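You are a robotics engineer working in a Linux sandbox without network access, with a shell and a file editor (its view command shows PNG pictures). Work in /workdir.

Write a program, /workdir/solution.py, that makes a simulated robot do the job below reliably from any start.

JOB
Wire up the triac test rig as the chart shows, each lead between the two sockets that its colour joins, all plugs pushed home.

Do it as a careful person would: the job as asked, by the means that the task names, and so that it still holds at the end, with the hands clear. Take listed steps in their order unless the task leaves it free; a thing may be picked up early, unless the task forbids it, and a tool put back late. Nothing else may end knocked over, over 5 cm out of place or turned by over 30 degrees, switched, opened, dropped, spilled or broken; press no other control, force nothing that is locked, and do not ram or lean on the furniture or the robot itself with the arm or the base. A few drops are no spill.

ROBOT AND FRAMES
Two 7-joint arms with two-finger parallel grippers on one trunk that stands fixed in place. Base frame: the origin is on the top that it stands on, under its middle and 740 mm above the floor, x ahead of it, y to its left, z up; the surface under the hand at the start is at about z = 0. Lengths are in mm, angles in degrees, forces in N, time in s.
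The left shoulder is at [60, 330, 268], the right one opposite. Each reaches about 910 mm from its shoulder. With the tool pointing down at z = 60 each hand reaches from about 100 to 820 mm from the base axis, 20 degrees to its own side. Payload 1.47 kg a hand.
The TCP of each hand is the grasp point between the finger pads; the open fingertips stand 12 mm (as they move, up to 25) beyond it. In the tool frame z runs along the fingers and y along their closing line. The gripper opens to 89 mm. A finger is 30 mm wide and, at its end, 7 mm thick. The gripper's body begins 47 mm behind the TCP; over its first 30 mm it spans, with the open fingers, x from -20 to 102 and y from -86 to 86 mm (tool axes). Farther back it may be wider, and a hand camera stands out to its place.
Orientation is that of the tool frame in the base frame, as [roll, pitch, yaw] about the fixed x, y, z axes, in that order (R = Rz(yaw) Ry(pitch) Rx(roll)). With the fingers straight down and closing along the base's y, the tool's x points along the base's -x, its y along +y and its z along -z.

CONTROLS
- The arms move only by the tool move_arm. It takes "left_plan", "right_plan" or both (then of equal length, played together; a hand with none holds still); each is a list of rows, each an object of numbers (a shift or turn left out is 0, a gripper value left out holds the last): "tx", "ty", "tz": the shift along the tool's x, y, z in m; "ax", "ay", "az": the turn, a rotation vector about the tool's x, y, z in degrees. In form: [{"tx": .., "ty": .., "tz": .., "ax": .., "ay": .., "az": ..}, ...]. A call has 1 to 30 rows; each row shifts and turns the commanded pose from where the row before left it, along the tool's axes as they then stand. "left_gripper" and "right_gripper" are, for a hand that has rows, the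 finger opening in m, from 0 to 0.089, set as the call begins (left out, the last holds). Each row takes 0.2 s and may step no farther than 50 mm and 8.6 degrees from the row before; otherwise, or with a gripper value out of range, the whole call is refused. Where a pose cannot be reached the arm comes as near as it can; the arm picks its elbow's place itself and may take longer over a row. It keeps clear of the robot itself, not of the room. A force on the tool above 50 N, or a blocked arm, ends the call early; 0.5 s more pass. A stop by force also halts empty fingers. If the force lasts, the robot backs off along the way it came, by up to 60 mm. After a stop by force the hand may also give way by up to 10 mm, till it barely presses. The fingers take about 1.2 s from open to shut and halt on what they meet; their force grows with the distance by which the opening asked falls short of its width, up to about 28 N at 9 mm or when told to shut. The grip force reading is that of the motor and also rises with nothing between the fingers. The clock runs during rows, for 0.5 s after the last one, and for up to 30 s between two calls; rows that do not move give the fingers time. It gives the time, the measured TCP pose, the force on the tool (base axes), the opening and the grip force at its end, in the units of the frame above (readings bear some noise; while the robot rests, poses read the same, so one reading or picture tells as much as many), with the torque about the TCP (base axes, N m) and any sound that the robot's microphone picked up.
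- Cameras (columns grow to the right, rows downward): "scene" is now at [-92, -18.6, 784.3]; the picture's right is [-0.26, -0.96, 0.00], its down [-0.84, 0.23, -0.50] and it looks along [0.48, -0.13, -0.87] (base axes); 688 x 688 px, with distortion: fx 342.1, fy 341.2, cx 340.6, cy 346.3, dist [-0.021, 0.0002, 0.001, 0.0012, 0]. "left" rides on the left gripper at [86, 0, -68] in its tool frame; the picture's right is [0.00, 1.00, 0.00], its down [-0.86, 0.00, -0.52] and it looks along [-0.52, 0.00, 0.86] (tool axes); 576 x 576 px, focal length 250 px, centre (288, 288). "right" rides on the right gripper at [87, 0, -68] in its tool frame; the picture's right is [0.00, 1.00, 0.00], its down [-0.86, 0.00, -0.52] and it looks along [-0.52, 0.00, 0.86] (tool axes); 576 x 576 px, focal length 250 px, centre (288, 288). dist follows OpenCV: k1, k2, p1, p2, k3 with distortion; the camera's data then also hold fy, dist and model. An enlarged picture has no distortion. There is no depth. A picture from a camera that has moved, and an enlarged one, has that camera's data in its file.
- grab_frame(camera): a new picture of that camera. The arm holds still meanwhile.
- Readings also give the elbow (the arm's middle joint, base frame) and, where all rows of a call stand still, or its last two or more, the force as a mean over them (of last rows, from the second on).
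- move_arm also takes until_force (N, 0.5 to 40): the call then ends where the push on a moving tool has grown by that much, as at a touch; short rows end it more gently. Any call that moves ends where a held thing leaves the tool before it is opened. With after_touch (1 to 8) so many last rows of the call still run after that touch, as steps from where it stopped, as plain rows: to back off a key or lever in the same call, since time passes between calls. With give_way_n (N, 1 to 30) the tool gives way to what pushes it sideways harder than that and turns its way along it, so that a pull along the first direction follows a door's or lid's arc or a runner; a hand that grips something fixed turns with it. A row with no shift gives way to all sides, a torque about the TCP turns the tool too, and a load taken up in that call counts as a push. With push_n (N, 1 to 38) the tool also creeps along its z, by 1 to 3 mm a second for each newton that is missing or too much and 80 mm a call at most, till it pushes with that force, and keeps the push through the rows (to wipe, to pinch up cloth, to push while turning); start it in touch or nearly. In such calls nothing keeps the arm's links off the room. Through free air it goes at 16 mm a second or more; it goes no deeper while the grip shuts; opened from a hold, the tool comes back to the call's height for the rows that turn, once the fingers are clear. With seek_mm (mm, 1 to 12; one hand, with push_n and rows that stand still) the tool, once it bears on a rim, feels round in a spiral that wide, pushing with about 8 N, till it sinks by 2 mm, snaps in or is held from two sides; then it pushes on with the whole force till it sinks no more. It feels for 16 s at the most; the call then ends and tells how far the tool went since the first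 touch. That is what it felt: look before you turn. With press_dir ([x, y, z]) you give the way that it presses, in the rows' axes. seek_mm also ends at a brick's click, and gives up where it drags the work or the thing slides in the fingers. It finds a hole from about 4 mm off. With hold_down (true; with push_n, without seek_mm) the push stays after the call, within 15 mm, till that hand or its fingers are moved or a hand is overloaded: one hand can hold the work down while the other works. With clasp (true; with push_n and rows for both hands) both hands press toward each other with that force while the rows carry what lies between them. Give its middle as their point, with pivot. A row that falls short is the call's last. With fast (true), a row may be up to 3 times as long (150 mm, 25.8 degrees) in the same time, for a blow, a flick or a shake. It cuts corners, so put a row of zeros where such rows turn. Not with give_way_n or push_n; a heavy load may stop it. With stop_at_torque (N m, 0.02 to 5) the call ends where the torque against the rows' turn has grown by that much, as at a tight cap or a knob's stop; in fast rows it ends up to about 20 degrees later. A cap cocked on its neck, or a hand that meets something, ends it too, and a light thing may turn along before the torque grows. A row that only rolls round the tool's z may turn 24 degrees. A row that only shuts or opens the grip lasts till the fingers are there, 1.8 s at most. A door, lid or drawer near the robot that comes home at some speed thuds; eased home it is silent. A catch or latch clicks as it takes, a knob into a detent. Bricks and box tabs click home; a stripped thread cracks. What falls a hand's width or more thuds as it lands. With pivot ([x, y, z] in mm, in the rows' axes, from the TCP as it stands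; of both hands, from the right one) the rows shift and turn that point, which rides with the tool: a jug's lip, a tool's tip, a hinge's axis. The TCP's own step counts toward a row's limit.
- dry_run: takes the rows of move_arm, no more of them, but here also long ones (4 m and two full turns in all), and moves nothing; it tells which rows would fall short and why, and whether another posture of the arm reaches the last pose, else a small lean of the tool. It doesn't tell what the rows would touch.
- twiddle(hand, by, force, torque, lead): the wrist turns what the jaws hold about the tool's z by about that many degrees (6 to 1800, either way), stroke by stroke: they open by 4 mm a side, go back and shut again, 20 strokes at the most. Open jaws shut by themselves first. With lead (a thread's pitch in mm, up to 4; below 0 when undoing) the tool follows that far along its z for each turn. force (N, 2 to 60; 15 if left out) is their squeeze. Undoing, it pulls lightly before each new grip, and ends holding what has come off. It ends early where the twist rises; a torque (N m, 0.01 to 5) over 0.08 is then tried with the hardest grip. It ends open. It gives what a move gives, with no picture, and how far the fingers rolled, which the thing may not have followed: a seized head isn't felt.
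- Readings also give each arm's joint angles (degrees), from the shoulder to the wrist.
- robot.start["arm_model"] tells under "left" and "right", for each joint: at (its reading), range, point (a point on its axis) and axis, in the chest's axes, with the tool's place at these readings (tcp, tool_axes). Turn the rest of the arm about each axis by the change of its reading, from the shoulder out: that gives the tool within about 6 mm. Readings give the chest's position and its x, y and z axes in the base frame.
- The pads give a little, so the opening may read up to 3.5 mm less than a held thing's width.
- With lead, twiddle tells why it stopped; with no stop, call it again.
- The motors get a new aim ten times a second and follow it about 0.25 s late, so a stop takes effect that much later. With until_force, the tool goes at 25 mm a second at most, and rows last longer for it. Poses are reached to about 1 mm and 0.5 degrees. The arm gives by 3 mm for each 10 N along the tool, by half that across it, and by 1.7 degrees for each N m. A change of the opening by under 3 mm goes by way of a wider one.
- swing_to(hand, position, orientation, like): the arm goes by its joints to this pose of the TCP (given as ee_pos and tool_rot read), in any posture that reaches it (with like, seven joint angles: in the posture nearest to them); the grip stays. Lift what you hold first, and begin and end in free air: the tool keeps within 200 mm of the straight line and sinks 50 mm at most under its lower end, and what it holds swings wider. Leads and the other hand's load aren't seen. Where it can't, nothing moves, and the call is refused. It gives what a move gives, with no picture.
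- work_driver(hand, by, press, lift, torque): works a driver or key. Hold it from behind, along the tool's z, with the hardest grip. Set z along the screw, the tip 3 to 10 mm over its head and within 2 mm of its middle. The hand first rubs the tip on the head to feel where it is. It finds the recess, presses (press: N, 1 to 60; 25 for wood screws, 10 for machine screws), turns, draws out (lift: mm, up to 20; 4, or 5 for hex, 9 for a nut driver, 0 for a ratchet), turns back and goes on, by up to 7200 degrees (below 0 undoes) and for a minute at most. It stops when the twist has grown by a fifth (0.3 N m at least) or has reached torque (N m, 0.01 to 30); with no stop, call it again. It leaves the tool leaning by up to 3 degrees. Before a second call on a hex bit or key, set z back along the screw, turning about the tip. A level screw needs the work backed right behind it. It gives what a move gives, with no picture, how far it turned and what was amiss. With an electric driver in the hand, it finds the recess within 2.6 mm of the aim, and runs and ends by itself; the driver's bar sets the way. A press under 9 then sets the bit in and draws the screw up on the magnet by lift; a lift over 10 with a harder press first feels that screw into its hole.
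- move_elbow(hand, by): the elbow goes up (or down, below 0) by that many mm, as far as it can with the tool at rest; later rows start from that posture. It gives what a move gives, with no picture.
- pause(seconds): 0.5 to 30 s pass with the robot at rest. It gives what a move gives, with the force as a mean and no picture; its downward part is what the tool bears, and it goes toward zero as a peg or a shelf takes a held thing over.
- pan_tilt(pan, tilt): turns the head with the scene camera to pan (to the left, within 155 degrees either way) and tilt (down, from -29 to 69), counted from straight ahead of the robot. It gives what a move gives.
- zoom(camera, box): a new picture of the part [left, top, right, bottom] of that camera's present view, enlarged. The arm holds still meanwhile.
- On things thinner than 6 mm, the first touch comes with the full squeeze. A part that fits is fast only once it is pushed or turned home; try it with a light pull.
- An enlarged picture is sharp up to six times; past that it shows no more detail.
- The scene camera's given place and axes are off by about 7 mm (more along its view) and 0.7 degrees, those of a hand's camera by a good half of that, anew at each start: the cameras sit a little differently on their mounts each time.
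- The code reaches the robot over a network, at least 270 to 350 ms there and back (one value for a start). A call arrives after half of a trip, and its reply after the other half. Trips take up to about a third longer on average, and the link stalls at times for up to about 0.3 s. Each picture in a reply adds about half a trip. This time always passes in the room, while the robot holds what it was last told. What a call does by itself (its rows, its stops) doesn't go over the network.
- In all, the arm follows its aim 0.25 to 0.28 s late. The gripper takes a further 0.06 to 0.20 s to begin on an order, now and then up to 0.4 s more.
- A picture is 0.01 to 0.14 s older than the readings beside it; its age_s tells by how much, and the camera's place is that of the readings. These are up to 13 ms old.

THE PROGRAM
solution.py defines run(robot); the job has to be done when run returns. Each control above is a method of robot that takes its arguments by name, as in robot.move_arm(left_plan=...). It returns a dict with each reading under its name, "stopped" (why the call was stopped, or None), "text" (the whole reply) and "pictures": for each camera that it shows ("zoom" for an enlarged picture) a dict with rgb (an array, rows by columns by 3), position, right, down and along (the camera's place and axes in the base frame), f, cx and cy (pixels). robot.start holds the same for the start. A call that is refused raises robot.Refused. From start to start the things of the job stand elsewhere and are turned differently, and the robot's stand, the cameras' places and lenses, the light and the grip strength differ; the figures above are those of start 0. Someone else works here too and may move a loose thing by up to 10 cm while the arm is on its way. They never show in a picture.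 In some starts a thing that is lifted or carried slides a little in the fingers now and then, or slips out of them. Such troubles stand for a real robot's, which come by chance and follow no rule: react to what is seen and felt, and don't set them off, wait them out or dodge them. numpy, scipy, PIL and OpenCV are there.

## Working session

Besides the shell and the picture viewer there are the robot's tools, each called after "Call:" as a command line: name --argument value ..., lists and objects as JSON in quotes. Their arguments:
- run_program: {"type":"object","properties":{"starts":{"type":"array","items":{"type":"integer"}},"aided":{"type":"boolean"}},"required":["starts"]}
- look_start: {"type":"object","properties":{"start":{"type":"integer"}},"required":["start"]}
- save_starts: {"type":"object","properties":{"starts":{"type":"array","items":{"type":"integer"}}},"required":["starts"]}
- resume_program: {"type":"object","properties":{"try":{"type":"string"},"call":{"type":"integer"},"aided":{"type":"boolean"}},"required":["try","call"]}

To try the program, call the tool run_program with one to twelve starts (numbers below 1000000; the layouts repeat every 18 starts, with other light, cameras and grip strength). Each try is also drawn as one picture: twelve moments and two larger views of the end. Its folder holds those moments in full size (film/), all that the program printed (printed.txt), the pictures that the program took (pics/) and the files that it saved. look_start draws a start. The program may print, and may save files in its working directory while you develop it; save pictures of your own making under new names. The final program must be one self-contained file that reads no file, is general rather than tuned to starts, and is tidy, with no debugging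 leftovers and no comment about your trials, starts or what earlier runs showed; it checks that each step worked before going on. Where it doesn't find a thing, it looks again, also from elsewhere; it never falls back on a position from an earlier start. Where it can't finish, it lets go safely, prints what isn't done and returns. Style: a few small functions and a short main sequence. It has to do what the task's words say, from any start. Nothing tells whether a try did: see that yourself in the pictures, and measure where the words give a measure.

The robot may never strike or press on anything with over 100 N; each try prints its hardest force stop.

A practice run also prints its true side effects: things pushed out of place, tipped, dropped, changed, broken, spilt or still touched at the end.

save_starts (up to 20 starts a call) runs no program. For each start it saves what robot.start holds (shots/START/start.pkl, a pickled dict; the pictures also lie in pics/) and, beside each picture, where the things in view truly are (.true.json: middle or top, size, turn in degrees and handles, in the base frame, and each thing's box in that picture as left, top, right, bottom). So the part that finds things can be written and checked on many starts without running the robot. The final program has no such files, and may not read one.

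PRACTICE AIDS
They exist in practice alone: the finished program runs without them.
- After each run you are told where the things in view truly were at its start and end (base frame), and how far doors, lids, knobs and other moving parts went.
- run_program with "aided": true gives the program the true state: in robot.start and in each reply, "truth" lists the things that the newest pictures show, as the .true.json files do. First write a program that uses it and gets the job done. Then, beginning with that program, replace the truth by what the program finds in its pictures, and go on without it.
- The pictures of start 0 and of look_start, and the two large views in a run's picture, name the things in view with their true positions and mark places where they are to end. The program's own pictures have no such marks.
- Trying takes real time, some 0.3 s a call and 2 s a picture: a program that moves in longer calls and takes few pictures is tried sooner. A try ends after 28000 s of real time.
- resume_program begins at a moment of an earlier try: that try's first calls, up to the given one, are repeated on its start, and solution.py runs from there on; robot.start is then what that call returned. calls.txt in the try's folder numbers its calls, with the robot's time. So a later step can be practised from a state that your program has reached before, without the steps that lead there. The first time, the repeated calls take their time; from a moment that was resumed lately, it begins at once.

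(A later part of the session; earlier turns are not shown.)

```bash
cd /workdir; ls runs | tail -30; ls runs/037_start206 runs/037_start206/film; cat runs/037_start206/printed.txt; cat dev/t_c3.py
```

```text
031_start91
031_start95
032_start105
033_start105
034_start101
034_start13
034_start57
034_start62
034_start7
034_start90
035_start11
035_start2
035_start3
035_start9
036_start108
036_start119
036_start120
036_start123
037_start200
037_start201
037_start202
037_start203
037_start204
037_start205
037_start206
037_start207
037_start208
037_start211
037_start212
037_start217
runs/037_start206:
calls.txt
film
film.png
pics
printed.txt
solution.py

runs/037_start206/film:
00_0s.png
01_37s.png
02_90s.png
03_140s.png
04_201s.png
05_332s.png
06_466s.png
07_728s.png
08_852s.png
09_1001s.png
10_1254s.png
11_1457s.png
The yellow lead: the fingers met something on their way to the plug.
The yellow lead: the fingers met something on their way to the plug.
All leads are plugged in.
exec(open('/workdir/dev/t_real.py').read().split("if __name__")[0])
def call(c,name,**k):
    c.reply={**c.reply,'stopped':None,'text':''}
    if name=='swing_to': setq(c,getattr(c,k['hand']),np.array(k['like']))
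    if name=='move_arm':
        for a in c.arms:
            for row in k.get(a.side+'_plan',[]):
                if not row: continue
                r=list(row.values()); g=compose(a.pose,Pose(np.array(r[:3])*1000,spin(np.radians(r[3:])))); q=a.solve(a.joints,g,12)
                if q is None or (q<LOW-3).any() or (q>HIGH+3).any(): raise Setback('short')
                setq(c,a,q)
            if a.side+'_gripper' in k: g=k[a.side+'_gripper']*1000; c.reply[a.side+'_opening']=max(g,12); c.reply[a.side+'_gripper_force']=28*(g==0)
    return c.reply
Cell.call=call; Arm.snap=lambda *a: None
def hanging(at,out,tilt,az,roll):
    p=plug_pose(at,out+az,90-tilt); return Pose(p.at,p.axes@turn(X,roll))
def stage(c,arm,hold,angle=0):
    for a in c.arms: setq(c,a,REST[a.side]); a.hold=None
    h=arm.other; h.hold=hold; setq(c,h,h.postures(h.carrying(orbited(hanger(h),MEETING,Z,angle))[0])[0])
    arm.reach([facing(MEETING,arm.outward,160)]); look_from(c,arm,MEETING,(32,22,14),150,115); look_from(c,arm,MEETING,(-32,-22,-14),90,50)
def why(arm,way):
    path,=in_step([[arm.pose]+way],25); out=[]
    for chain in arm.swivels():
        P=arm.follow(chain[-1],path[1:]); r='ok'
        for i,q in enumerate(P):
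            if q is None: r='none@%d/%d%s'%(i,len(P),P[i-1].round().astype(int).tolist() if i else ''); break
            bad=np.flatnonzero((q<LOW)|(q>HIGH))
            if len(bad): r='j%d=%.0f'%(bad[0]+1,q[bad[0]]); break
            if arm.room([q],WIDE)<=0:
                b=arm.balls(q,WIDE); ob=arm.cell.obstacles(); g=np.array([gaps(b[:,:3],[o])-b[:,3] for o in ob]); k=np.unravel_index(g.argmin(),g.shape); r='room ob%d ball%d %.0f'%(*k,g.min()); break
        out.append(r)
    return out
if __name__=='__main__':
  for run,at,tilt,az,roll in (('026_start85',[395,-9,225],30,115,64),('035_start3',[396,-12,219],53,97,58),('035_start3',[400,-15,220],53,150,90),('035_start3',[400,-15,220],53,180,90),('035_start3',[400,-15,220],53,-140,90)):
    c=cell_of(run); arm=c.right; stage(c,arm,UPRIGHT); p=hanging(at,285,tilt,az,roll); print(run,c.wall,tilt,az,arm.joints.round())
    for r in range(0,360,90):
        s=Pose(p.at,p.axes@turn(X,r)); t=s.axes[:,2]@turn(Z,285)@X
        if t>0: print('  roll',r,'toward %.2f'%t,'awk %.0f'%awkwardness(arm,s),'toolz',compose(s,UPRIGHT).axes[:,2].round(2).tolist(),why(arm,closing_in(arm,s)),'postures',[q.round().astype(int).tolist() for q in arm.postures(compose(s,UPRIGHT))[:1]])
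```

```bash
cd /workdir; cat src/a_geom.py src/b_arm.py src/d_cell.py
```

```text
"""Wire up the triac test rig as its chart shows. Lengths in mm, angles in degrees, forces in N."""
from collections import Counter, namedtuple
from contextlib import suppress
from functools import cached_property, partial
from itertools import cycle, islice, product
from operator import itemgetter

import cv2
import numpy as np
from scipy import ndimage
from scipy.optimize import least_squares, linear_sum_assignment
from scipy.spatial.transform import Rotation
from scipy.special import expit

X, Y, Z = np.eye(3)
DOWN = np.diag([-1.0, 1.0, -1.0])

Pose = namedtuple("Pose", "at axes")
Box = namedtuple("Box", "at axes half")
first_item = itemgetter(0)


class Setback(Exception):
    """A step did not work out; the caller makes things safe and tries again."""


class NotYet(Exception):
    """A lead had better wait till another one is wired."""


# ---------------------------------------------------------------- geometry

def unit(v):
    return v / np.linalg.norm(v, axis=-1, keepdims=True)


def length(v):
    return float(np.linalg.norm(v))


def heading_of(v):
    return float(np.degrees(np.arctan2(v[1], v[0])))


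def spin(vector):
    """Rotation matrix of a rotation vector in radians."""
    return cv2.Rodrigues(np.asarray(vector, float))[0]


def turn(axis, degrees):
    return spin(axis * np.radians(degrees))


def twist(axes):
    """Rotation vector, in radians, of a rotation matrix."""
    return cv2.Rodrigues(axes)[0].ravel()


def shifted(pose, by):
    return Pose(pose.at + by, pose.axes)


def compose(frame, pose):
    """A pose given in a frame, in the axes that the frame is given in."""
    return Pose(frame.at + frame.axes @ pose.at, frame.axes @ pose.axes)


def inverse(pose):
    return Pose(-pose.at @ pose.axes, pose.axes.T)


def backed(pose, by):
    """A tool's pose drawn back along its fingers."""
    return shifted(pose, -by * pose.axes[:, 2])


def raised(pose, height):
    return shifted(pose, (height - pose.at[2]) * Z)


def orbited(pose, spot, axis, degrees):
    return compose(Pose(spot, turn(axis, degrees)), shifted(pose, -spot))


def in_step(ways, step, swing=8.0):
    """Fill in ways of equally many poses with straight lines, in equally many steps of at most step mm."""
    paths = [way[:1] for way in ways]
    for goals in list(zip(*ways))[1:]:
        moves = [(goal.at - path[-1].at, twist(path[-1].axes.T @ goal.axes)) for path, goal in zip(paths, goals)]
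        n = int(max(max(length(shift) / step, np.degrees(length(roll)) / swing) for shift, roll in moves)) + 1
        for path, (shift, roll) in zip(paths, moves):
            at, axes = path[-1]
            path += [Pose(at + shift * k / n, axes @ spin(roll * k / n)) for k in range(1, n + 1)]
    return paths


def rows_along(path):
    """The rows of move_arm that lead from each pose to the next."""
    steps = [np.r_[(b.at - a.at) @ a.axes / 1000, np.degrees(twist(a.axes.T @ b.axes))] for a, b in zip(path, path[1:])]
    return [dict(zip(("tx", "ty", "tz", "ax", "ay", "az"), step.tolist())) for step in steps]


def gaps(points, boxes):
    """Signed distance of each point to the nearest box."""
    nearest = np.full(points.shape[:-1], 1e4)
    for box in boxes:
        d = np.abs((points - box.at) @ box.axes) - box.half
        nearest = np.minimum(nearest, np.linalg.norm(np.maximum(d, 0), axis=-1) + np.minimum(d.max(-1), 0))
    return nearest


# ---------------------------------------------------------------- the robot's body

# The right arm with all joints at zero, from its shoulder; the left arm is its mirror image.
SHOULDER = np.array([60.0, -330.0, 268.0])
JOINTS = np.array([[0, 0, 0], [0, 0, 0], [0, 0, 293], [52.5, 0, 293], [-25, 0, 635.5], [-25, 0, 635.5],
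                   [-101, 0, 732.5]])
TCP = Pose(np.array([-101, 0, 882.3]), np.diag([-1.0, -1.0, 1.0]))
LOW = np.array([-172, -110, -172, 45, -172, -90, -172])
HIGH = np.array([172, 112, 172, 172, 172, 170, 172])
# Balls that cover the arm: link, x, y, z, radius.
ARM_BALLS = np.array([
    [0, 0, 0, -10, 66], [1, 0, 52, 0, 60], [1, 0, 50, 70, 58], [1, 0, 15, 140, 56], [2, 5, 0, 215, 56],
    [2, 52, -20, 293, 58], [3, 52, 15, 293, 56], [3, 52, -78, 293, 62], [3, 25, -75, 350, 54],
    [3, -20, -55, 395, 52], [3, -25, 10, 395, 54], [3, -25, -5, 465, 48], [4, -25, -8, 530, 48],
    [4, -25, -40, 585, 48], [4, -25, -45, 635, 47], [5, -25, 10, 635, 48], [5, -95, 0, 625, 50],
    [5, -101, 0, 680, 48], [6, -101, 0, 735, 44]], float)
FOREARM = 12


def hand_balls(opening):
    """Balls that cover the hand, in tool axes: x, y, z, radius."""
    balls = [(90, 0, -82, 25), (60, 0, -105, 14), (-43, 0, -92, 18), (-43, 0, -110, 18)]
    balls += [(5, y, z, 28) for y in (-27, 0, 27) for z in (-73, -105)]
    balls += [(x, y, -56, 11) for x in (-13, 23) for y in (-44, -22, 0, 22, 44)]
    for s in (-1, 1):
        y = opening / 2
        balls += [(x, s * (y + 3.5), z, 4) for x in (-11.5, 0, 11.5) for z in (22, 13)]
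        balls += [(x, s * (y + 6), z, 7) for x in (-8.5, 8.5) for z in (4, -8)]
        balls += [(0, s * (y + dy), z, 15) for dy, z in ((10, -22), (25, -33), (38, -44))]
    return np.array(balls, float)


def apart(balls, others):
    """Least gap between two sets of balls, posture by posture."""
    d = np.linalg.norm(balls[:, :, None, :3] - others[:, None, :, :3], axis=-1)
    return (d - balls[:, :, None, 3] - others[:, None, :, 3]).min()


COLUMN = np.array([(60, -330, z, 62) for z in (20, 80, 140, 200)], float)
POLE = [Box(np.array([-70.0, 0, 430]), turn(Y, -10.5), np.array([22, 22, 360])),
        Box(np.array([0.0, 0, 65]), np.eye(3), np.array([52, 40, 70]))]
CAMERA = np.array([86.0, 0, -68])
CAMERA_AXES = np.array([[0, 1, 0], [-0.857, 0, -0.516], [-0.516, 0, 0.857]])
OPEN = 26.0
REST = {"left": np.array([5.0, -25, 0, 100, 0, 105, -150]), "right": np.array([-45.0, -22, 32, 55, 12, 115, 150])}


def ball_gaps(points, middles, radius):
    """Signed distance of each point to the nearest ball."""
    return np.linalg.norm(points[:, None] - middles, axis=-1).min(1) - radius


class Arm:
    """One arm: its model, its readings and its moves."""

    def __init__(self, cell, side):
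        self.cell, self.side = cell, side
        self.mirror = np.array([1, 1 if side == "right" else -1, 1])
        self.joint_axes = [Y if i % 2 else Z * self.mirror[1] for i in range(7)]
        self.camera_fix, self.white = np.zeros(6), 1.0
        self.outward = 75 if side == "left" else 285  # the heading toward the arm's own side of the rig
        self.hold = None    # the tool's pose in the frame of the plug that it holds
        self.ready = False  # whether that hold will do for plugging in

    def read(self, name):
        return np.array(self.cell.reply[f"{self.side}_{name}"], float)

    @property
    def pose(self):
        return Pose(self.read("ee_pos"), Rotation.from_euler("xyz", self.read("tool_rot"), True).as_matrix())

    @property
    def height(self):
        return self.read("ee_pos")[2]

    @property
    def joints(self):
        return self.read("joint angles")

    @property
    def other(self):
        return self.cell.right if self is self.cell.left else self.cell.left

    @property
    def plug(self):
        return compose(self.pose, inverse(self.hold))

    def carrying(self, *plugs):
        """The tool's poses that put the held plug in these poses."""
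        return [compose(plug, self.hold) for plug in plugs]

    def links(self, q):
        """Origin and axes of each link, and the tool's pose."""
        at, axes, frames = SHOULDER * self.mirror, np.eye(3), []
        for point, axis, angle in zip(JOINTS, self.joint_axes, q):
            turned = axes @ turn(axis, angle)
            at, axes = at + (axes - turned) @ point, turned
            frames.append(Pose(at, axes))
        return frames, Pose(at + axes @ TCP.at, axes @ TCP.axes)

    def jacobian(self, frames, tool):
        axes = np.array([f.axes @ a for f, a in zip(frames, self.joint_axes)])
        levers = np.array([tool.at - f.at - f.axes @ p for f, p in zip(frames, JOINTS)]) / 1000
        return np.c_[np.cross(axes, levers), axes].T

    def solve(self, q, goal, rounds=6):
        """The posture that takes the tool to goal with the least joint motion from q, or None."""
        for _ in range(rounds):
            frames, tool = self.links(q)
            miss = np.r_[(goal.at - tool.at) / 1000, twist(goal.axes @ tool.axes.T)]
            if length(miss) < 1e-3:
                return q
            jac = self.jacobian(frames, tool)
            step = jac.T @ np.linalg.solve(jac @ jac.T + 1e-4 * np.eye(6), miss)
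            q = q + np.degrees(step) * min(1.0, 0.5 / np.abs(step).max())
        return None

    def balls(self, q, opening):
        """The balls of arm and hand in a posture, in the base frame."""
        frames, tool = self.links(q)
        arm = [frames[int(b[0])].at + frames[int(b[0])].axes @ (b[1:4] * self.mirror) for b in ARM_BALLS]
        hand = hand_balls(opening)
        return np.c_[np.r_[arm, tool.at + hand[:, :3] @ tool.axes.T], np.r_[ARM_BALLS[:, 4], hand[:, 3]]]

    def room(self, postures, opening=OPEN, beside=None):
        """The least spare room in these postures, with the other arm as it stands or in the postures beside."""
        if any(q is None or (q < LOW).any() or (q > HIGH).any() for q in postures + (beside or [])):
            return -1e3
        other = self.other
        balls = np.array([self.balls(q, opening) for q in postures])
        bodies = np.array([np.r_[other.balls(q, OPEN), COLUMN * np.r_[other.mirror, 1]] for q in beside or [other.joints]])
        own = np.concatenate([balls[:, :5], np.tile(COLUMN * np.r_[self.mirror, 1], (len(balls), 1, 1))], 1)
        spare = gaps(balls[..., :3], self.cell.obstacles()) - balls[..., 3]
        return min(spare[:, :len(ARM_BALLS)].min() - 8, apart(balls, bodies) - 20,
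                   apart(balls[:, FOREARM:], own) - 15, 35 if spare.min() > 0 else spare.min())

    def follow(self, q, path):
        """The postures that the arm will pass through from q along a path; None from where it falls short."""
        postures = []
        for goal in path:
            reached = None if q is None else self.solve(q, goal)
            q = reached if reached is not None and np.abs(reached - q).max() < 22 else None
            postures.append(q)
        return postures

    def swivels(self):
        """Chains of postures that move the elbow and leave the tool where it is, the shortest first."""
        yield [self.joints]
        idle = np.linalg.svd(self.jacobian(*self.links(self.joints)))[2][-1]
        chains = [([self.joints], 30 * idle), ([self.joints], -30 * idle)]
        for chain, step in chains:
            q = self.solve(chain[-1] + step, self.pose)
            if len(chain) < 5 and self.room([q]) > 0:
                chains.append((chain + [q], 30 * unit(q - chain[-1])))
                yield chain + [q]

    def track(self, path, opening, beside):
        """How to move the elbow so that the tool can follow a path, and the postures on that path; or None."""
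        for chain in self.swivels():
            postures = self.follow(chain[-1], path[1:])
            if self.room(postures, opening, beside) > 0:
                return chain[1:], postures
        return None

    def can_go(self, way):
        """Whether the tool could go this way if the other arm were out of it."""
        return bool(self.track(*in_step([[self.pose] + way], 25), OPEN - 2, [REST[self.other.side]]))

    def postures(self, goal):
        """Postures that reach goal with room to spare, the most comfortable first."""
        reach = (goal.at - 250 * goal.axes[:, 2]) * self.mirror - SHOULDER
        upright = turn(Z, heading_of(reach)) @ turn(Y, length(reach[:2]) / 8 - 50)
        found = []
        for swivel in (1, -12, 12, -24, 24, -40, 40):
            shoulder = Rotation.from_matrix(turn(unit(reach), swivel) @ upright).as_euler("ZYZ", True)
            q = np.r_[shoulder if abs(shoulder[2]) < 90 else shoulder * [1, -1, 1] + [180, 0, 180], 105, 0, 70, 0]
            rest = self.links(q)[1].axes.T @ goal.axes
            q[6] = self.mirror[1] * np.degrees(np.arctan2(rest[1, 0] - rest[0, 1], rest[0, 0] + rest[1, 1]))
            q = self.solve(q, goal, 30)
            if q is not None:
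                q = (q + 180) % 360 - 180
                room = self.room([q])
                if room > 0:
                    found.append((0.8 * abs(q[2]) + abs(q[4]) / 2 + 3 * max(abs(q[6]) - 150, 0) - 4 * min(room, 15), q))
        return [q for _, q in sorted(found, key=first_item)]

    def entries(self, way, opening=OPEN):
        """The postures at the first of these poses from which the arm can go on through the others."""
        path, = in_step([way], 25)
        return (q for q in self.postures(way[0])
                if self.room(self.follow(q, path), opening) > 0 and any(self.routes([q])))

    def can_swing(self, start, goal):
        return self.room(list(np.linspace(start, goal, 14)[1:])) > min(0, self.room([start]) - 1)

    def routes(self, postures, detours=()):
        """Ways to swing to one of the postures: straight there or, with an empty hand, by way of rest or a detour."""
        for vias, q in product([[]] if self.hold else [[], [REST[self.side]], *detours], postures):
            stops = [self.joints, *vias, q]
            if all(map(self.can_swing, stops, stops[1:])):
                yield stops[1:]

    def swing(self, postures, detours=()):
        """Go by the joints to the first of the postures that can be reached."""
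        if not any(all(map(self.swing_to, stops)) for stops in self.routes(postures, detours)):
            raise Setback(f"the {self.side} arm finds no way")

    def swing_to(self, q):
        return np.abs(q - self.joints).max() < 2 or self.take_posture(self.links(q)[1], q)

    def take_posture(self, goal, q):
        angles = Rotation.from_matrix(goal.axes).as_euler("xyz", True)
        with suppress(Setback):
            return not self.cell.call("swing_to", hand=self.side, position=goal.at.tolist(),
                                      orientation=angles.tolist(), like=q.tolist())["stopped"]
        return False

    def relax(self):
        """After a push or a pull: let later moves start from where the tool is, not from where it was aiming."""
        self.take_posture(self.pose, self.joints)

    def rest(self):
        guesses = (self.joints + REST[self.side]) / 2 + self.cell.chance.normal(0, 30, (120, 7))
        self.swing([REST[self.side]], [[q] for q in guesses if self.links(q)[1].at[2] > 300])

    def reach(self, goals):
        """Swing to the first of the tool's poses that can be reached, if possible with the wrist far from its stop."""
        cramped = []
        for postures in map(self.postures, goals):
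            cramped += [q for q in postures if abs(q[6]) >= 155]
            with suppress(Setback):
                return self.swing([q for q in postures if abs(q[6]) < 155])
        return self.swing(cramped)

    def play(self, rows, **options):
        return self.cell.play({self: rows}, **options)

    def move(self, *way, **options):
        return self.cell.move({self: list(way)}, **options)

    def press(self, rows, force, **options):
        self.play([{}] * rows, push_n=force, press_dir=(-Z @ self.pose.axes).tolist(), **options)
        self.relax()

    def grip(self, opening):
        self.play([{}], **{f"{self.side}_gripper": opening / 1000})

    def holds(self):
        return 1.5 < self.read("opening") < 30 and self.read("gripper_force") > 10

    def holds_square(self):
        return self.holds() and 10.5 < self.read("opening") < 13

    def snap(self, spot, half):
        """A picture from the hand's camera, enlarged to half mm round a spot."""
        self.play([{}])
        at, axes = self.pose
        eye = dict(zip(("right", "down", "along"), CAMERA_AXES @ axes.T), position=at + axes @ CAMERA,
                   f=250.0, cx=288, cy=288)
        picture = self.cell.zoom(self.side, View(eye, self.camera_fix), 576, spot, half)
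        return View(picture, self.camera_fix, white=self.white)


def looking(spot, distance, yaws=(0, 30, -30, 60), leans=(0, 15, -15, 30), tilt=0):
    """Poses of the tool that have the spot in the middle of the camera's free view."""
    for lean, yaw in product(leans, yaws):
        axes = turn(Z, yaw) @ turn(Y, lean) @ turn(X, tilt) @ DOWN
        yield Pose(spot - axes @ (CAMERA + distance * np.array([-0.17, 0, 0.98])), axes)


# ---------------------------------------------------------------- the work place

PANEL = 48.0
SOCKETS = np.array([(u, v, 0.0) for u in (35, -40) for v in (95, 57, 19, -19, -57, -95)])
CHART_LEAN, CHART_ROWS = 30.0, np.repeat([163.5, 88.5], 6)
CELL = 2.0
FLOOR = sheet(np.array([370.0, -130, 2]), X, Y, (350, 640), CELL)


class Cell:
    """The robot and all that it has learnt about its work place."""

    def __init__(self, robot):
        self.robot, self.reply = robot, robot.start
        self.arms = self.left, self.right = Arm(self, "left"), Arm(self, "right")
        self.head = robot.start["pictures"]["scene"]
        self.wall, self.rig, self.chart = -1e3, None, None
        self.landmark = None  # the head's first view of the rig, and the rig's pose as that view has it
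        self.drift = Pose(np.zeros(3), np.eye(3))  # how the rig has moved since, in its own axes
        self.wiring = {}   # colour: its two sockets, the left one first
        self.plugged = {}  # socket: the pose, on the rig, of the plug in it
        self.latched = 0   # how many plugs were heard to snap in and not to pop out again
        self.hints = {colour: [] for colour in COLOURS}
        self.covered = np.ones(FLOOR.shape[:2], bool)
        self.chance, self.setbacks = np.random.default_rng(0), 0

    def call(self, name, **arguments):
        try:
            self.reply = {**self.reply, **getattr(self.robot, name)(**arguments)}
        except self.robot.Refused as why:
            raise Setback(f"{name} was refused: {why}") from why
        heard = "".join(line for line in self.reply["text"].splitlines() if "heard" in line)
        self.latched += heard.count("snap") - heard.count("pop")
        return self.reply

    def play(self, plans, **options):
        """Run each arm's rows and tell whether they ran to their end; a stop that was not asked for is a setback."""
        for k in range(0, max(map(len, plans.values())), 30):
            part = {f"{arm.side}_plan": rows[k:k + 30] for arm, rows in plans.items()}
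            stopped = self.call("move_arm", **part, **options)["stopped"]
            if stopped and not options:
                raise Setback(stopped)
            if stopped:
                return False
        return True

    def move(self, ways, step=36.0, **options):
        """Move the tools together along straight lines, easing into the last poses."""
        paths = in_step([[arm.pose] + way for arm, way in ways.items()], step)
        ends = in_step([path[-2:] for path in paths], step / 2.5, 4)
        return self.play({arm: rows_along(path[:-2] + end) + [{}] for arm, path, end in zip(ways, paths, ends)}, **options)

    def make_room(self, ways, opening=OPEN):
        """Tell whether the tools can go these ways together, and move the elbows if that is what it takes."""
        chains, beside = {}, [REST["right" if next(iter(ways)) is self.left else "left"]] if len(ways) > 1 else None
        for arm, path in zip(ways, in_step([[arm.pose] + way for arm, way in ways.items()], 25)):
            found = arm.track(path, opening, beside)
            if not found:
                return False
            chains[arm], beside = found
        return all(arm.swing_to(q) for arm in ways for q in chains[arm])

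    def zoom(self, camera, view, size, spot, half):
        ring = spot + half * np.array([turn(Z, angle) @ X for angle in range(0, 360, 30)])
        pixels = np.clip(view.slopes(ring) * view.f + view.middle, 0, size)
        reach = max(np.ptp(pixels, axis=0).max() / 2, size / 12)
        middle = np.clip((pixels.min(0) + pixels.max(0)) / 2, reach, size - reach)
        box = np.rint(np.r_[middle - reach, middle + reach]).astype(int).tolist()
        return self.call("zoom", camera=camera, box=box)["pictures"]["zoom"]

    def head_view(self, spot, half):
        return View(self.zoom("scene", View(self.head), len(self.head["rgb"]), spot, half), on_hand=False)

    def whim(self):
        """A random cost that grows with a lead's setbacks, so that a try that failed is not simply repeated."""
        return self.chance.normal(0, 10 * min(self.setbacks, 3))

    def nearer_first(self, spot):
        return self.arms[::1 if spot[1] > min(self.rig.at[1] - 30, -200) else -1]

    def slack_side(self, colour):
        """Where a lead's slack is to fall, clear of the other sockets: 1 for the rig's back, -1 for its front."""
        return 1 if (SOCKETS[self.wiring[colour], 0] > 0).all() else -1

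    def on_rig(self, points):
        return self.rig.at + np.asarray(points, float) @ self.rig.axes.T

    def empty(self, colour):
        return [number for number in self.wiring[colour] if number not in self.plugged]

    def obstacles(self):
        big = np.full(3, 2000.0)
        boxes = [Box(at, np.eye(3), big) for at in (-2000 * Z, (self.wall - 2000) * Y, 2720 * X)] + POLE
        if self.rig:
            parts = [((0, 0, -24), (106, 121, 24)), ((90, 0, 0), (16, 121, 13)), ((-82, -38, 0), (14, 24, 13))]
            parts += [(SOCKETS[number], half) for number in self.plugged for half in ((7, 7, 28), (3, 3, 36))]
            boxes += [Box(self.on_rig(at), self.rig.axes, np.array(half)) for at, half in parts]
        return boxes + [self.chart] * bool(self.chart)


def rest(cell):
    for arm in cell.arms:
        arm.rest()


def find_wall(view):
    """Where the table ends at the wall on the right: the sharpest step from bluish to pale."""
    points = sheet(np.array([350.0, -600, 0]), X, Y, (250, 230), 2.0)
    colours = view.colours(points) + 4
    blueness = np.ma.array(np.log(colours[..., 2] / colours[..., 0]), mask=~view.sees(points))
    steps = np.ma.convolve(np.ma.median(blueness, 0), np.repeat([-1.0, 1.0], 8), "same")
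    return points[0, 10 + steps[10:-10].argmax(), 1]


def see_sockets(view, middle, half, pitch):
    return two_rows(round_marks(view, sheet(middle, X, Y, half, pitch), 17.5), X, Y, 38.0)


def rows_pose(marks):
    """The middle of twelve marks, and level axes with y along their rows."""
    left = SOCKETS[:, 1] @ marks
    return Pose(marks.mean(0), turn(Z, np.degrees(np.arctan2(-left[0], left[1]))))


def panel_white(cell, view):
    return np.median(view.colours(sheet(cell.rig.at, X, Y, (60, 100), 4)), (0, 1))


def calibrate(sightings, rig, rig_known):
    """Fit a camera's error, and the rig's pose unless it is known, to (view, sockets seen) pairs."""
    seen = [view.slopes(sockets) for view, sockets in sightings]

    def moved(p):
        return Pose(rig.at + np.r_[p[6:8], 0], rig.axes @ turn(Z, p[8]))

    def misses(p):
        at, axes = moved(p)
        for view, _ in sightings:
            view.correct(p[:6])
        rays = [(view.slopes(at + SOCKETS @ axes.T) - s).ravel() / 0.001 for (view, _), s in zip(sightings, seen)]
        return np.concatenate(rays + [p[:6] / [5, 5, 12, 0.6, 0.6, 0.6], p[6:] / (0.001 if rig_known else 50)])

    fit = least_squares(misses, np.zeros(9))
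    misses(fit.x)
    return fit.x[:6], moved(fit.x)


def read_chart(cell, view, dots):
    """Note where the chart stands and which two sockets each colour joins on it."""
    rays = dots - view.at
    dots = view.at + rays * ((CHART_ROWS - view.at[2]) / rays[:, 2])[:, None]
    at, axes = rows_pose(dots)
    axes = axes @ turn(Y, CHART_LEAN)
    cell.chart = Box(at + axes @ [40, -62.5, 8], axes, np.array([45, 218, 162]))
    patch = sheet(np.zeros(3), axes[:, 2], axes[:, 1], (7, 7), 1.0)
    rgb = np.array([np.median(view.colours(dot + patch), (0, 1)) for dot in dots]) / panel_white(cell, view) + 0.01
    hues = np.log(rgb[:, ::2] / rgb[:, 1:2])
    wanted = np.repeat([*HUES.values(), BLACK_HUE], 2, axis=0)
    _, sockets = linear_sum_assignment(np.linalg.norm(wanted[:, None] - hues, axis=-1) ** 2)
    for colour, pair in zip(COLOURS, sockets.reshape(6, 2).tolist()):
        cell.wiring[colour] = sorted(pair, key=lambda number: -SOCKETS[number, 1])


def find_rig_and_chart(cell):
    """Find both with the head's camera; where that fails, turn the head and look again."""
    up = turn(Y, CHART_LEAN) @ Z
    for pan, tilt in product((-15, -30, 0), (58, 48)):
        view = cell.head_view(np.array([520.0, -100, 80]), 430)
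        sockets = see_sockets(view, np.array([380.0, -160, PANEL]), (220, 340), 1.0)
        dots = two_rows(round_marks(view, sheet(np.array([590.0, -100, 125]), up, Y, (260, 420), 1.5), 24), up, Y, 45)
        if sockets is not None and dots is not None:
            cell.rig = compose(rows_pose(sockets), Pose(-SOCKETS.mean(0), np.eye(3)))
            cell.landmark, cell.drift = (view, cell.rig), Pose(np.zeros(3), np.eye(3))
            return read_chart(cell, view, dots)
        cell.call("pan_tilt", pan=pan, tilt=tilt)
        cell.head = cell.call("grab_frame", camera="scene")["pictures"]["scene"]
    raise Setback("the rig and its chart are not to be seen")


def panel_print(view, rig, margin, pitch):
    """The dark marks on the rig's panel and a margin round it, as seen from straight above."""
    grey = np.log(view.colours(sheet(rig.at, *rig.axes.T[:2], (100 + margin, 118 + margin), pitch)).max(-1) + 20)
    fine, coarse = (cv2.GaussianBlur(grey, (0, 0), blur / pitch) for blur in (1.5, 12))
    return fine - coarse


def track_rig(cell):
    """Match the panel against the head's first view of it and update the rig's pose; tells whether it has moved."""
    view, (first, start) = cell.head_view(cell.rig.at, 260), cell.landmark
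    rig = before = compose(start, cell.drift)
    for pitch, margin, angles in ((2.0, 120, range(-30, 31, 3)), (0.5, 5, np.arange(-2, 2.1, 0.5))):
        poses = [Pose(rig.at, rig.axes @ turn(Z, angle)) for angle in angles]
        marks = panel_print(first, start, 0, pitch)
        scores = np.array([cv2.matchTemplate(panel_print(view, pose, margin, pitch), marks, cv2.TM_CCOEFF_NORMED)
                           for pose in poses])
        k, row, column = np.unravel_index(scores.argmax(), scores.shape)
        rig = shifted(poses[k], poses[k].axes @ [margin - row * pitch, margin - column * pitch, 0])
    step = compose(inverse(before), rig)
    if scores.max() < 0.35 or max(length(compose(step, Pose(at, np.eye(3))).at - at) for at in SOCKETS) < 2:
        return False
    cell.rig, cell.drift = compose(cell.rig, step), compose(cell.drift, step)
    return True


def adjust_camera(cell, arm):
    """See the sockets from several sides: that tells the camera's error and, the first time, the rig's exact pose."""
    sightings, spot = [], cell.rig.at
    arm.other.rest()
    for poses in (looking(spot, 330, tilt=20), looking(spot, 190), looking(spot, 280, tilt=-22),
                  looking(spot, 280, (90, 60, 30, 0), (35, 25))):
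        with suppress(Setback):
            arm.reach(poses)
            view = arm.snap(spot, 130)
            sockets = see_sockets(view, spot, (110, 150), 0.5)
            sightings += [(view, sockets)] * (sockets is not None)
    if len(sightings) < 2:
        raise Setback(f"the {arm.side} camera does not see the sockets")
    arm.camera_fix, cell.rig = calibrate(sightings, cell.rig, rig_known=arm is cell.right)
    arm.white = panel_white(cell, sightings[0][0])
```

```bash
cd /workdir; cat src/g_pick.py src/h_plug.py src/i_main.py
```

```text
# ---------------------------------------------------------------- picking a lead up

Pick = namedtuple("Pick", "plug hold opening")
LUMP = 18.0  # the height that loose things on the table are taken to have
CLEAR, HIGH_UP = 385.0, 530.0  # tool heights at which a lead's free end clears the table, and all that stands on it
# Ways to take a lying plug, each with its cost.
SKEWS = {0: 0, 20: 20, -20: 20, 35: 40, -35: 40}
LEANS = {0: 0, 25: 4, -20: 6, 45: 10, 58: 14}
SHIFTS = {0: 0, -9: 8, 8: 8, -18: 24, -34: 90}
OPENINGS = {OPEN: 0, 19.0: 12}


def steep_hold(skew, lean, flip, shift, lift):
    """The tool's pose in a lying plug's frame, leaning toward the cable, with the pads lift above the plug's bed."""
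    axes = turn(Z, skew) @ turn(Y, -lean) @ turn(Z, 180 + flip) @ DOWN
    tips = np.array([shift, 0, lift - 6 + 15 * abs(np.sin(np.radians(lean)))])
    return Pose(tips - 25.5 * axes[:, 2], axes)


def lumps_but(cell, plug):
    """A function that tells how far points are from what covers the table, leaving out cables and this plug."""
    covered = cell.covered & (gaps(FLOOR, [Box(plug.at * [1, 1, 0], plug.axes, np.array([22, 10, 30]))]) > 0)
    lumps = cv2.morphologyEx(covered.astype(np.uint8), cv2.MORPH_OPEN, disc(5))
    distances = cv2.distanceTransform(1 - lumps, cv2.DIST_L2, 5) * CELL

    def gap(points):
        level = ndimage.map_coordinates(distances, ((FLOOR[0, 0] - points)[:, :2] / CELL).T, order=1)
        return np.hypot(level, np.maximum(points[:, 2] - LUMP, 0))

    return gap


def hand_room(tool, opening, gap):
    """The hand's least distance from something; gap tells the distance of points from that."""
    balls = hand_balls(opening)
    return (gap(tool.at + balls[:, :3] @ tool.axes.T) - balls[:, 3]).min()


def grasps(cell, plug):
    """For each way to turn the hand, the best hold on a plug, with its cost.

    Touching loose things costs much. A leaning hold is weaker, which counts where the cable has to be pulled free."""
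    fixed, lumps = partial(gaps, boxes=cell.obstacles()), lumps_but(cell, plug.pose)
    for skew, lean, flip in product(SKEWS, LEANS, (0, 180)):
        choices = []
        for shift, opening in product(SHIFTS, OPENINGS):
            hold = steep_hold(skew, lean, flip, shift, 4.5 if plug.crowding > 0.02 else 2.0)
            tool, wide = compose(plug.pose, hold), opening + 0.4 * abs(skew) * (1 + abs(shift) / 20)
            if hand_room(tool, wide, fixed) > 0:
                overlap = max(-hand_room(tool, wide, lumps), -hand_room(tool, 10, lumps), 0)
                cost = SHIFTS[shift] + OPENINGS[opening] + 100 * bool(overlap) + 20 * overlap + cell.whim()
                cost += SKEWS[skew] + LEANS[lean] * (3 - 2 * plug.exposure) + 30 * plug.crowding
                choices.append((cost, Pick(plug, hold, wide)))
        yield from sorted(choices, key=first_item)[:1]


def hoisting(tool):
    """Straight up till the lead hangs free, then higher and toward the middle."""
    inward = (MEETING - tool.at) * [0.3, 0.3, 0]
    return [raised(tool, max(CLEAR, tool.at[2])), raised(shifted(tool, inward), HIGH_UP)]


def approach(arm, choices):
    """Bring the hand to just before the cheapest pick that it can reach and hoist, and give that pick; or None."""
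    arm.other.rest()
    for _, pick in sorted(choices, key=first_item):
        grasp = compose(pick.plug.pose, pick.hold)
        way = [shifted(backed(grasp, 90), 70 * Z), backed(grasp, 90), grasp, *hoisting(grasp)]
        for q in arm.entries(way, pick.opening):
            arm.grip(pick.opening)
            arm.swing([q])
            arm.move(way[1])
            return pick
    return None


def take(arm, colour, pick):
    """Check from close by that the plug still lies there, and grip it."""
    plug = pick.plug.pose
    outline = Outline([arm.snap(plug.at, 50)], colour, plug)
    fit = outline.fit(outline.fit(plug, "xyh", 1.0).pose, "xyh")
    if outline.match(fit)[0] < (0.66 if pick.plug.clear else 0.35):
        raise Setback("the plug is no longer where it was seen")
    grasp = compose(fit.pose, pick.hold)
    arm.move(backed(grasp, 22))
    if not arm.move(grasp, until_force=5):
        arm.move(backed(arm.pose, 1.5))
    if length(arm.pose.at - grasp.at) > 7:
        raise Setback("the fingers met something on their way to the plug")
    arm.grip(0)
    if not arm.holds() or arm.read("opening") > 19:
        raise Setback("the fingers closed on nothing, or on more than the plug")
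    arm.hold, arm.ready = pick.hold, False


def drawback(arm, plug, plugs, slack_side):
    """What speaks against beginning with this plug: its cable lies under another, or the slack would fall amiss.

    A lead keeps its bend, so the plug that is taken first decides which way the bend faces on the rig."""
    hidden = max(other.exposure for other in plugs) - plug.exposure
    bend = sum((other.pose.at - plug.pose.at) @ plug.pose.axes[:, 1] for other in plugs)
    return 40 * ramp(hidden, 0.15, 0.3) + 25 * (bend * arm.mirror[1] * slack_side > 0)


def take_best(cell, colour, plugs, limits, strictness=1):
    """Take one of the plugs at a cost below one of the limits, and tell whether there was such a way."""
    holds = [hold for plug in plugs for hold in grasps(cell, plug)]
    for limit, arm in product(limits, cell.nearer_first(plugs[0].pose.at)):
        choices = [(cost + strictness * drawback(arm, pick.plug, plugs, cell.slack_side(colour)), pick)
                   for cost, pick in holds]
        if pick := approach(arm, [choice for choice in choices if choice[0] < limit]):
            take(arm, colour, pick)
            return True
    return False


def pick_up(cell, colour, may_wait):
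    """Find the lead and take it by a plug. One that may wait is taken only in a way that has no drawback."""
    rest(cell)
    track_rig(cell)
    heaps = []
    for found in search(cell, colour):
        heaps += [plug for plug in found if not plug.clear]
        if plugs := [plug for plug in found if plug.clear]:
            if take_best(cell, colour, plugs, [70], 3) if may_wait else take_best(cell, colour, plugs, [100, 180]):
                return
            if may_wait:
                raise NotYet
    if not (heaps and take_best(cell, colour, heaps, [180])):
        raise Setback("no plug is to be seen that a hand can take")


def let_go(cell, arms, opening):
    cell.play({arm: [{}] for arm in arms}, **{f"{arm.side}_gripper": opening / 1000 for arm in arms})
    for arm in arms:
        arm.hold, arm.ready = None, False


def hoist(cell, arm):
    """Lift the lead clear of everything; if it is caught somewhere, put it back."""
    start = arm.pose
    if not arm.move(*hoisting(start), until_force=20):
        if arm.holds() and start.at[2] < PANEL:
            arm.move(raised(start, min(arm.height, CLEAR)), shifted(start, 8 * Z), step=20)
            let_go(cell, [arm], OPEN)
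        raise Setback("the lead is caught or has slipped")


# ---------------------------------------------------------------- plugging in

SLANTS = (10, 0, 20, -10, 30, -20)
NARROW = 24.0
ABOVE = 245.0  # a tool height that is clear of the loops of the leads that are plugged in
PIN = 15.7     # how far above home a plug stands while its pin touches the panel
LANDINGS = 7 * Y, -13 * Y, 13 * Z, 13 * Y, -13 * Z  # where, in the plug's axes, the pin first touches down


def in_socket(number, heading):
    """The pose, on the rig, of a plug that is home."""
    return plug_pose(SOCKETS[number] + SHOULDER_X * Z, heading, 90)


def hand_heading(arm, slant):
    """The heading from a plug toward the hand that holds it: to the arm's own side, turned to the front by slant."""
    return (90 + slant) * -arm.mirror[1]


def rise(cell, arms):
    """Take hands straight up, slowly. One that a cable holds back dips, steps aside and tries again."""
    starts = {arm: arm.pose for arm in arms}
    if cell.move({arm: [raised(arm.pose, ABOVE)] for arm in arms}, step=2.5, until_force=3):
        return
    for arm in arms:
        for force, aside in zip((3, 3, 3, 4, 6, 10, 20), cycle((0, 90, -90))):
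            if arm.move(raised(arm.pose, ABOVE), step=2.5, until_force=force):
                break
            arm.move(raised(arm.pose, max(starts[arm].at[2], arm.height - 15)), step=8)
            arm.move(shifted(arm.pose, turn(Z, arm.outward + aside) @ [25, 0, 0]), step=3, until_force=force)


def seats(cell, arm, number, toward):
    """The poses of a plug in a socket that leave the arm's hand room, the best first."""
    slants = sorted(SLANTS, key=lambda slant: 3 * SLANTS.index(slant) + cell.whim())
    plugs = [compose(cell.rig, in_socket(number, hand_heading(arm, slant * toward))) for slant in slants]
    fixed = partial(gaps, boxes=cell.obstacles())
    return [plug for plug in plugs if hand_room(*arm.carrying(plug), NARROW, fixed) > 0.5]


def lowering(cell, seat, bow):
    """A plug's way to just over its socket. Its tail leans to the back at first, so that the slack falls there."""
    back, left, _ = cell.rig.axes.T
    return [shifted(orbited(seat, seat.at, left, bow * part), up * Z + bow / 5 * part * back)
            for part, up in ((1, 160), (1, 115), (0.3, 60), (0, 26))]


def ways_down(cell, arm, colour, bow):
    """Seats that the arm can get to, each with the tool's way: high over the rig and well to its side, down, and up."""
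    numbers, toward = cell.wiring[colour], cell.slack_side(colour)
    apart = SOCKETS[numbers].mean(0) + [0, -105 * arm.mirror[1], 215]
    for seat in seats(cell, arm, numbers[arm is cell.right], toward):
        for slant in (-22, -8, 8):
            spread = compose(cell.rig, plug_pose(apart, hand_heading(arm, slant * toward), 90))
            way = arm.carrying(spread, *lowering(cell, seat, bow), seat)
            if arm.can_go(way + [raised(way[-1], ABOVE)]):
                yield seat, way
                break


def plan_lowering(cell, colour):
    """Each plug's seat, and each tool's way to it."""
    for bow in (50, 30, 0) if cell.slack_side(colour) > 0 else (0,):
        for pair in product(*[islice(ways_down(cell, arm, colour, bow), 2) for arm in cell.arms]):
            ways = {arm: way for arm, (_, way) in zip(cell.arms, pair)}
            if cell.make_room(ways, NARROW):
                return [seat for seat, _ in pair], ways
    cell.arms[cell.setbacks % 2].ready = False
    raise Setback("the hands find no way to the sockets")


def over(arm, seat, height, aside=np.zeros(3)):
    """The tool's pose that has the held plug at a height above its seat, and to one side."""
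    return compose(shifted(seat, height * Z + seat.axes @ aside), arm.hold)


def standing(arm, seat):
    return arm.plug.at[2] - seat.at[2]


def touch_down(arm, seat, aside):
    """Learn how far the pin stands out by touching the panel with it; from far aside, sweep cables off the socket."""
    arm.move(over(arm, seat, PIN + 9, aside))
    arm.move(over(arm, seat, PIN - 14, aside), step=4, until_force=3)
    arm.hold = shifted(arm.hold, (PIN - standing(arm, seat)) * X)
    if length(aside) > 10:
        arm.move(*[over(arm, seat, PIN + 1.2, part * aside) for part in (1, -0.85)], step=3, until_force=4)
    arm.move(shifted(arm.pose, 3 * Z), over(arm, seat, PIN + 3))


def pull_up(arm):
    arm.move(shifted(arm.pose, 26 * Z), step=4, give_way_n=2, until_force=30)
    arm.relax()


def push_home(cell, arm, seat):
    """Push a plug into its socket, and tell whether it has snapped in and sits down on the panel.

    The push is only just firm enough, so that a cable caught under the plug still holds it up."""
    for aside in LANDINGS:
        if not arm.holds_square():
            break
        touch_down(arm, seat, aside)
        latched = cell.latched
        arm.move(over(arm, seat, -2), step=4, until_force=3)
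        if standing(arm, seat) > PIN - 1.7:
            arm.press(2, 9, seek_mm=8)
        arm.press(8, 16, give_way_n=2)
        if standing(arm, seat) > 3:
            arm.press(8, 22, give_way_n=2)
        if cell.latched > latched and -2 < standing(arm, seat) < 0.6:
            return True
        pull_up(arm)
    return False


def draw_out(cell, arms):
    for arm in arms:
        pull_up(arm)
    rise(cell, arms)


def plug_in(cell, colour):
    """Push both plugs home; the hands let go only when both are."""
    pair, ways = plan_lowering(cell, colour)
    cell.move({arm: way[:1] for arm, way in ways.items()}, step=25)
    if track_rig(cell):
        raise Setback("the rig has moved")
    try:
        if not cell.move({arm: way[1:-1] for arm, way in ways.items()}, step=10, until_force=6):
            raise Setback("the hands meet something on their way down")
        for arm, seat in zip(cell.arms, pair):
            arm.ready = push_home(cell, arm, seat)
            if not arm.ready:
                raise Setback("a plug does not go home")
    except Setback:
        draw_out(cell, [arm for arm in cell.arms if arm.holds()])
        raise
    for number, seat in zip(cell.wiring[colour], pair):
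        cell.plugged[number] = compose(inverse(cell.rig), seat)
    let_go(cell, cell.arms, NARROW)
    rise(cell, cell.arms)


def withdraw(cell, arm):
    """Open a hand and take it away from the table, the rig or the hanging lead."""
    with suppress(Setback):
        let_go(cell, [arm], max(NARROW if arm.height < 150 else WIDE, arm.read("opening") + 10 * arm.holds()))
        if arm.height < 150:
            rise(cell, [arm])
        elif length(arm.pose.at - MEETING) < 130:
            arm.move(backed(arm.pose, 90), step=20)


# ---------------------------------------------------------------- checking and mending

HIGH_HOLD = shifted(UPRIGHT, -4 * X)


def grip_standing(cell, arm, number):
    """Come down on a socket that is taken to have a plug in it, close the fingers and tell whether it has."""
    plug = compose(cell.rig, cell.plugged[number])
    arm.other.rest()
    arm.grip(NARROW)
    for angle in sorted((0, 15, -15, 90, -90), key=lambda angle: abs(angle) / 8 + cell.whim()):
        grasp = orbited(compose(plug, HIGH_HOLD), plug.at, Z, angle)
        postures = list(arm.entries([raised(grasp, ABOVE + 20), grasp], NARROW))
        if postures:
            break
    arm.swing(postures)
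    arm.move(grasp, step=4, until_force=5)
    if length(arm.pose.at - grasp.at) > 8:
        raise Setback("the fingers met something on their way to the plug")
    arm.grip(0)
    return arm.read("opening") > 9


def press_again(cell, arm, number):
    """Press on the plug in a socket; false if the fingers find that there is none."""
    there = True
    with suppress(Setback):
        there = grip_standing(cell, arm, number)
        if there:
            arm.press(8, 22, give_way_n=2)
    withdraw(cell, arm)
    return there


def unplug(cell, colour):
    """Take a lead that has come out at one end by its other end, to begin anew."""
    arm, number = next(pair for pair in zip(cell.arms, cell.wiring[colour]) if pair[1] in cell.plugged)
    there = grip_standing(cell, arm, number)
    del cell.plugged[number]
    if not there:
        raise Setback("the fingers closed on nothing")
    arm.hold, arm.ready = HIGH_HOLD, False
    draw_out(cell, [arm])


def views_of_rig(cell):
    """Slanting views of the rig from its front left and its front right."""
    rest(cell)
    track_rig(cell)
    views, spot = [], cell.rig.at + 15 * Z
    for arm, yaws in zip(cell.arms, ((-30, -15, 0), (30, 15, 0))):
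        with suppress(Setback):
            arm.reach(looking(spot, 310, yaws, (-35, -25, -15)))
            views.append(arm.snap(spot, 120))
            arm.rest()
    return views


def presence(views, colour, spot):
    """How well the best of the views shows a plug of that colour standing on a spot."""
    patches = [sheet(spot + 10 * Z, Z, unit(np.cross(spot - view.at, Z)), (8, 3), 1.0) for view in views]
    return max(view.like(colour, patch).mean() for view, patch in zip(views, patches))


def check_plugs(cell):
    """A plug that is not seen, when one was heard to come out, is out; on one of these signs alone it is felt for."""
    views = views_of_rig(cell)
    plugs = [(presence(views, colour, cell.on_rig(SOCKETS[number])), arm, number) for colour in COLOURS
             for arm, number in zip(cell.arms, cell.wiring[colour]) if number in cell.plugged]
    for seen, arm, number in sorted(plugs, key=first_item):
        signs = seen < 0.15, cell.latched < len(cell.plugged)
        if all(signs) or (any(signs) and not press_again(cell, arm, number)):
            del cell.plugged[number]
    if cell.latched < len(cell.plugged):
        print("A plug was heard to come out, but none is found loose.")
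    cell.latched = len(cell.plugged)


# ---------------------------------------------------------------- the job

TROUBLES = Setback, ValueError, ArithmeticError, cv2.error
TRIES, TURNS = 7, 4  # setbacks before a lead is laid aside; times that a lead is taken in hand
PATIENCE = 3200.0    # the time after which no new try is begun


def survey(cell):
    """Learn where the wall, the rig, the chart and the leads are, and adjust the hands' cameras."""
    first = cell.robot.start["pictures"]["right"]
    cell.wall = find_wall(View(first)) + 10
    let_go(cell, cell.arms, OPEN)
    for _ in range(3):
        rest(cell)
        find_rig_and_chart(cell)
        adjust_camera(cell, cell.left)
        for spot in stations(cell)[3:6]:
            glance(cell, spot)
        adjust_camera(cell, cell.right)
        cell.wall = find_wall(View(first, cell.right.camera_fix)) + 4
        glance(cell, stations(cell)[0])
        if not track_rig(cell):
            return


def advance(cell, colour, may_wait):
    """Take the step that is next for a lead, going by how its ends are held."""
    holding = sorted((arm for arm in cell.arms if arm.hold), key=lambda arm: -arm.height)
    unready = [arm for arm in holding if not (arm.ready and arm.holds_square())]
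    if not all(arm.holds() for arm in holding):
        raise Setback("a plug has slipped out of the fingers")
    if len(holding) == 1:
        catch(cell, holding[0].other, colour)
    elif unready:
        hand_over(cell, unready[0])
    elif holding:
        plug_in(cell, colour)
    elif len(cell.empty(colour)) == 2:
        pick_up(cell, colour, may_wait)
    else:
        unplug(cell, colour)


def put_aside(cell):
    """Leave both hands empty, with the lead on the table."""
    for arm in sorted(cell.arms, key=lambda arm: arm.height):
        if arm.hold and not arm.other.hold:
            with suppress(Setback):
                lay_down(cell, arm)
        withdraw(cell, arm)


def wire_lead(cell, colour, may_wait):
    """Work on a lead till it is plugged in; after too many setbacks, put it aside."""
    for cell.setbacks in range(TRIES):
        if cell.reply["time_s"] > PATIENCE:
            break
        try:
            while cell.empty(colour):
                advance(cell, colour, may_wait)
            return
        except TROUBLES as why:
            print(f"The {colour} lead: {why}.")
            for arm in cell.arms:
                if not (arm.hold and arm.holds()):
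                    withdraw(cell, arm)
    put_aside(cell)


def wire_next(cell, todo):
    """Work on the first lead that need not wait, and tell which.

    A back-row lead waits unless it can be taken so that its slack falls behind the rig, off the other sockets."""
    for colour in todo:
        with suppress(NotYet):
            wire_lead(cell, colour, may_wait=cell.slack_side(colour) > 0 and colour != todo[-1])
            break
    return colour


def wire_all(cell):
    """Wire the leads in the order of their right-hand sockets, which leaves the fewest cables in the hands' way.

    One that has failed twice waits for the others. The plugs are checked at the end, and on any doubt."""
    turns = Counter()
    while cell.reply["time_s"] < PATIENCE:
        todo = [colour for colour in COLOURS if cell.empty(colour) and turns[colour] < TURNS]
        if not todo:
            return
        todo.sort(key=lambda colour: (turns[colour] // 2, cell.wiring[colour][1]))
        turns[wire_next(cell, todo)] += 1
        if len(cell.plugged) == len(SOCKETS) or len(cell.plugged) > cell.latched:
            with suppress(*TROUBLES):
                check_plugs(cell)


def run(robot):
    cell = Cell(robot)
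    try:
        survey(cell)
        wire_all(cell)
        rest(cell)
    except TROUBLES as why:
        print(f"Giving up: {why}.")
        for arm in cell.arms:
            withdraw(cell, arm)
    undone = [colour for colour in COLOURS if not cell.wiring or cell.empty(colour)]
    print(f"Not done: the {', '.join(undone)} lead." if undone else "All leads are plugged in.")
```

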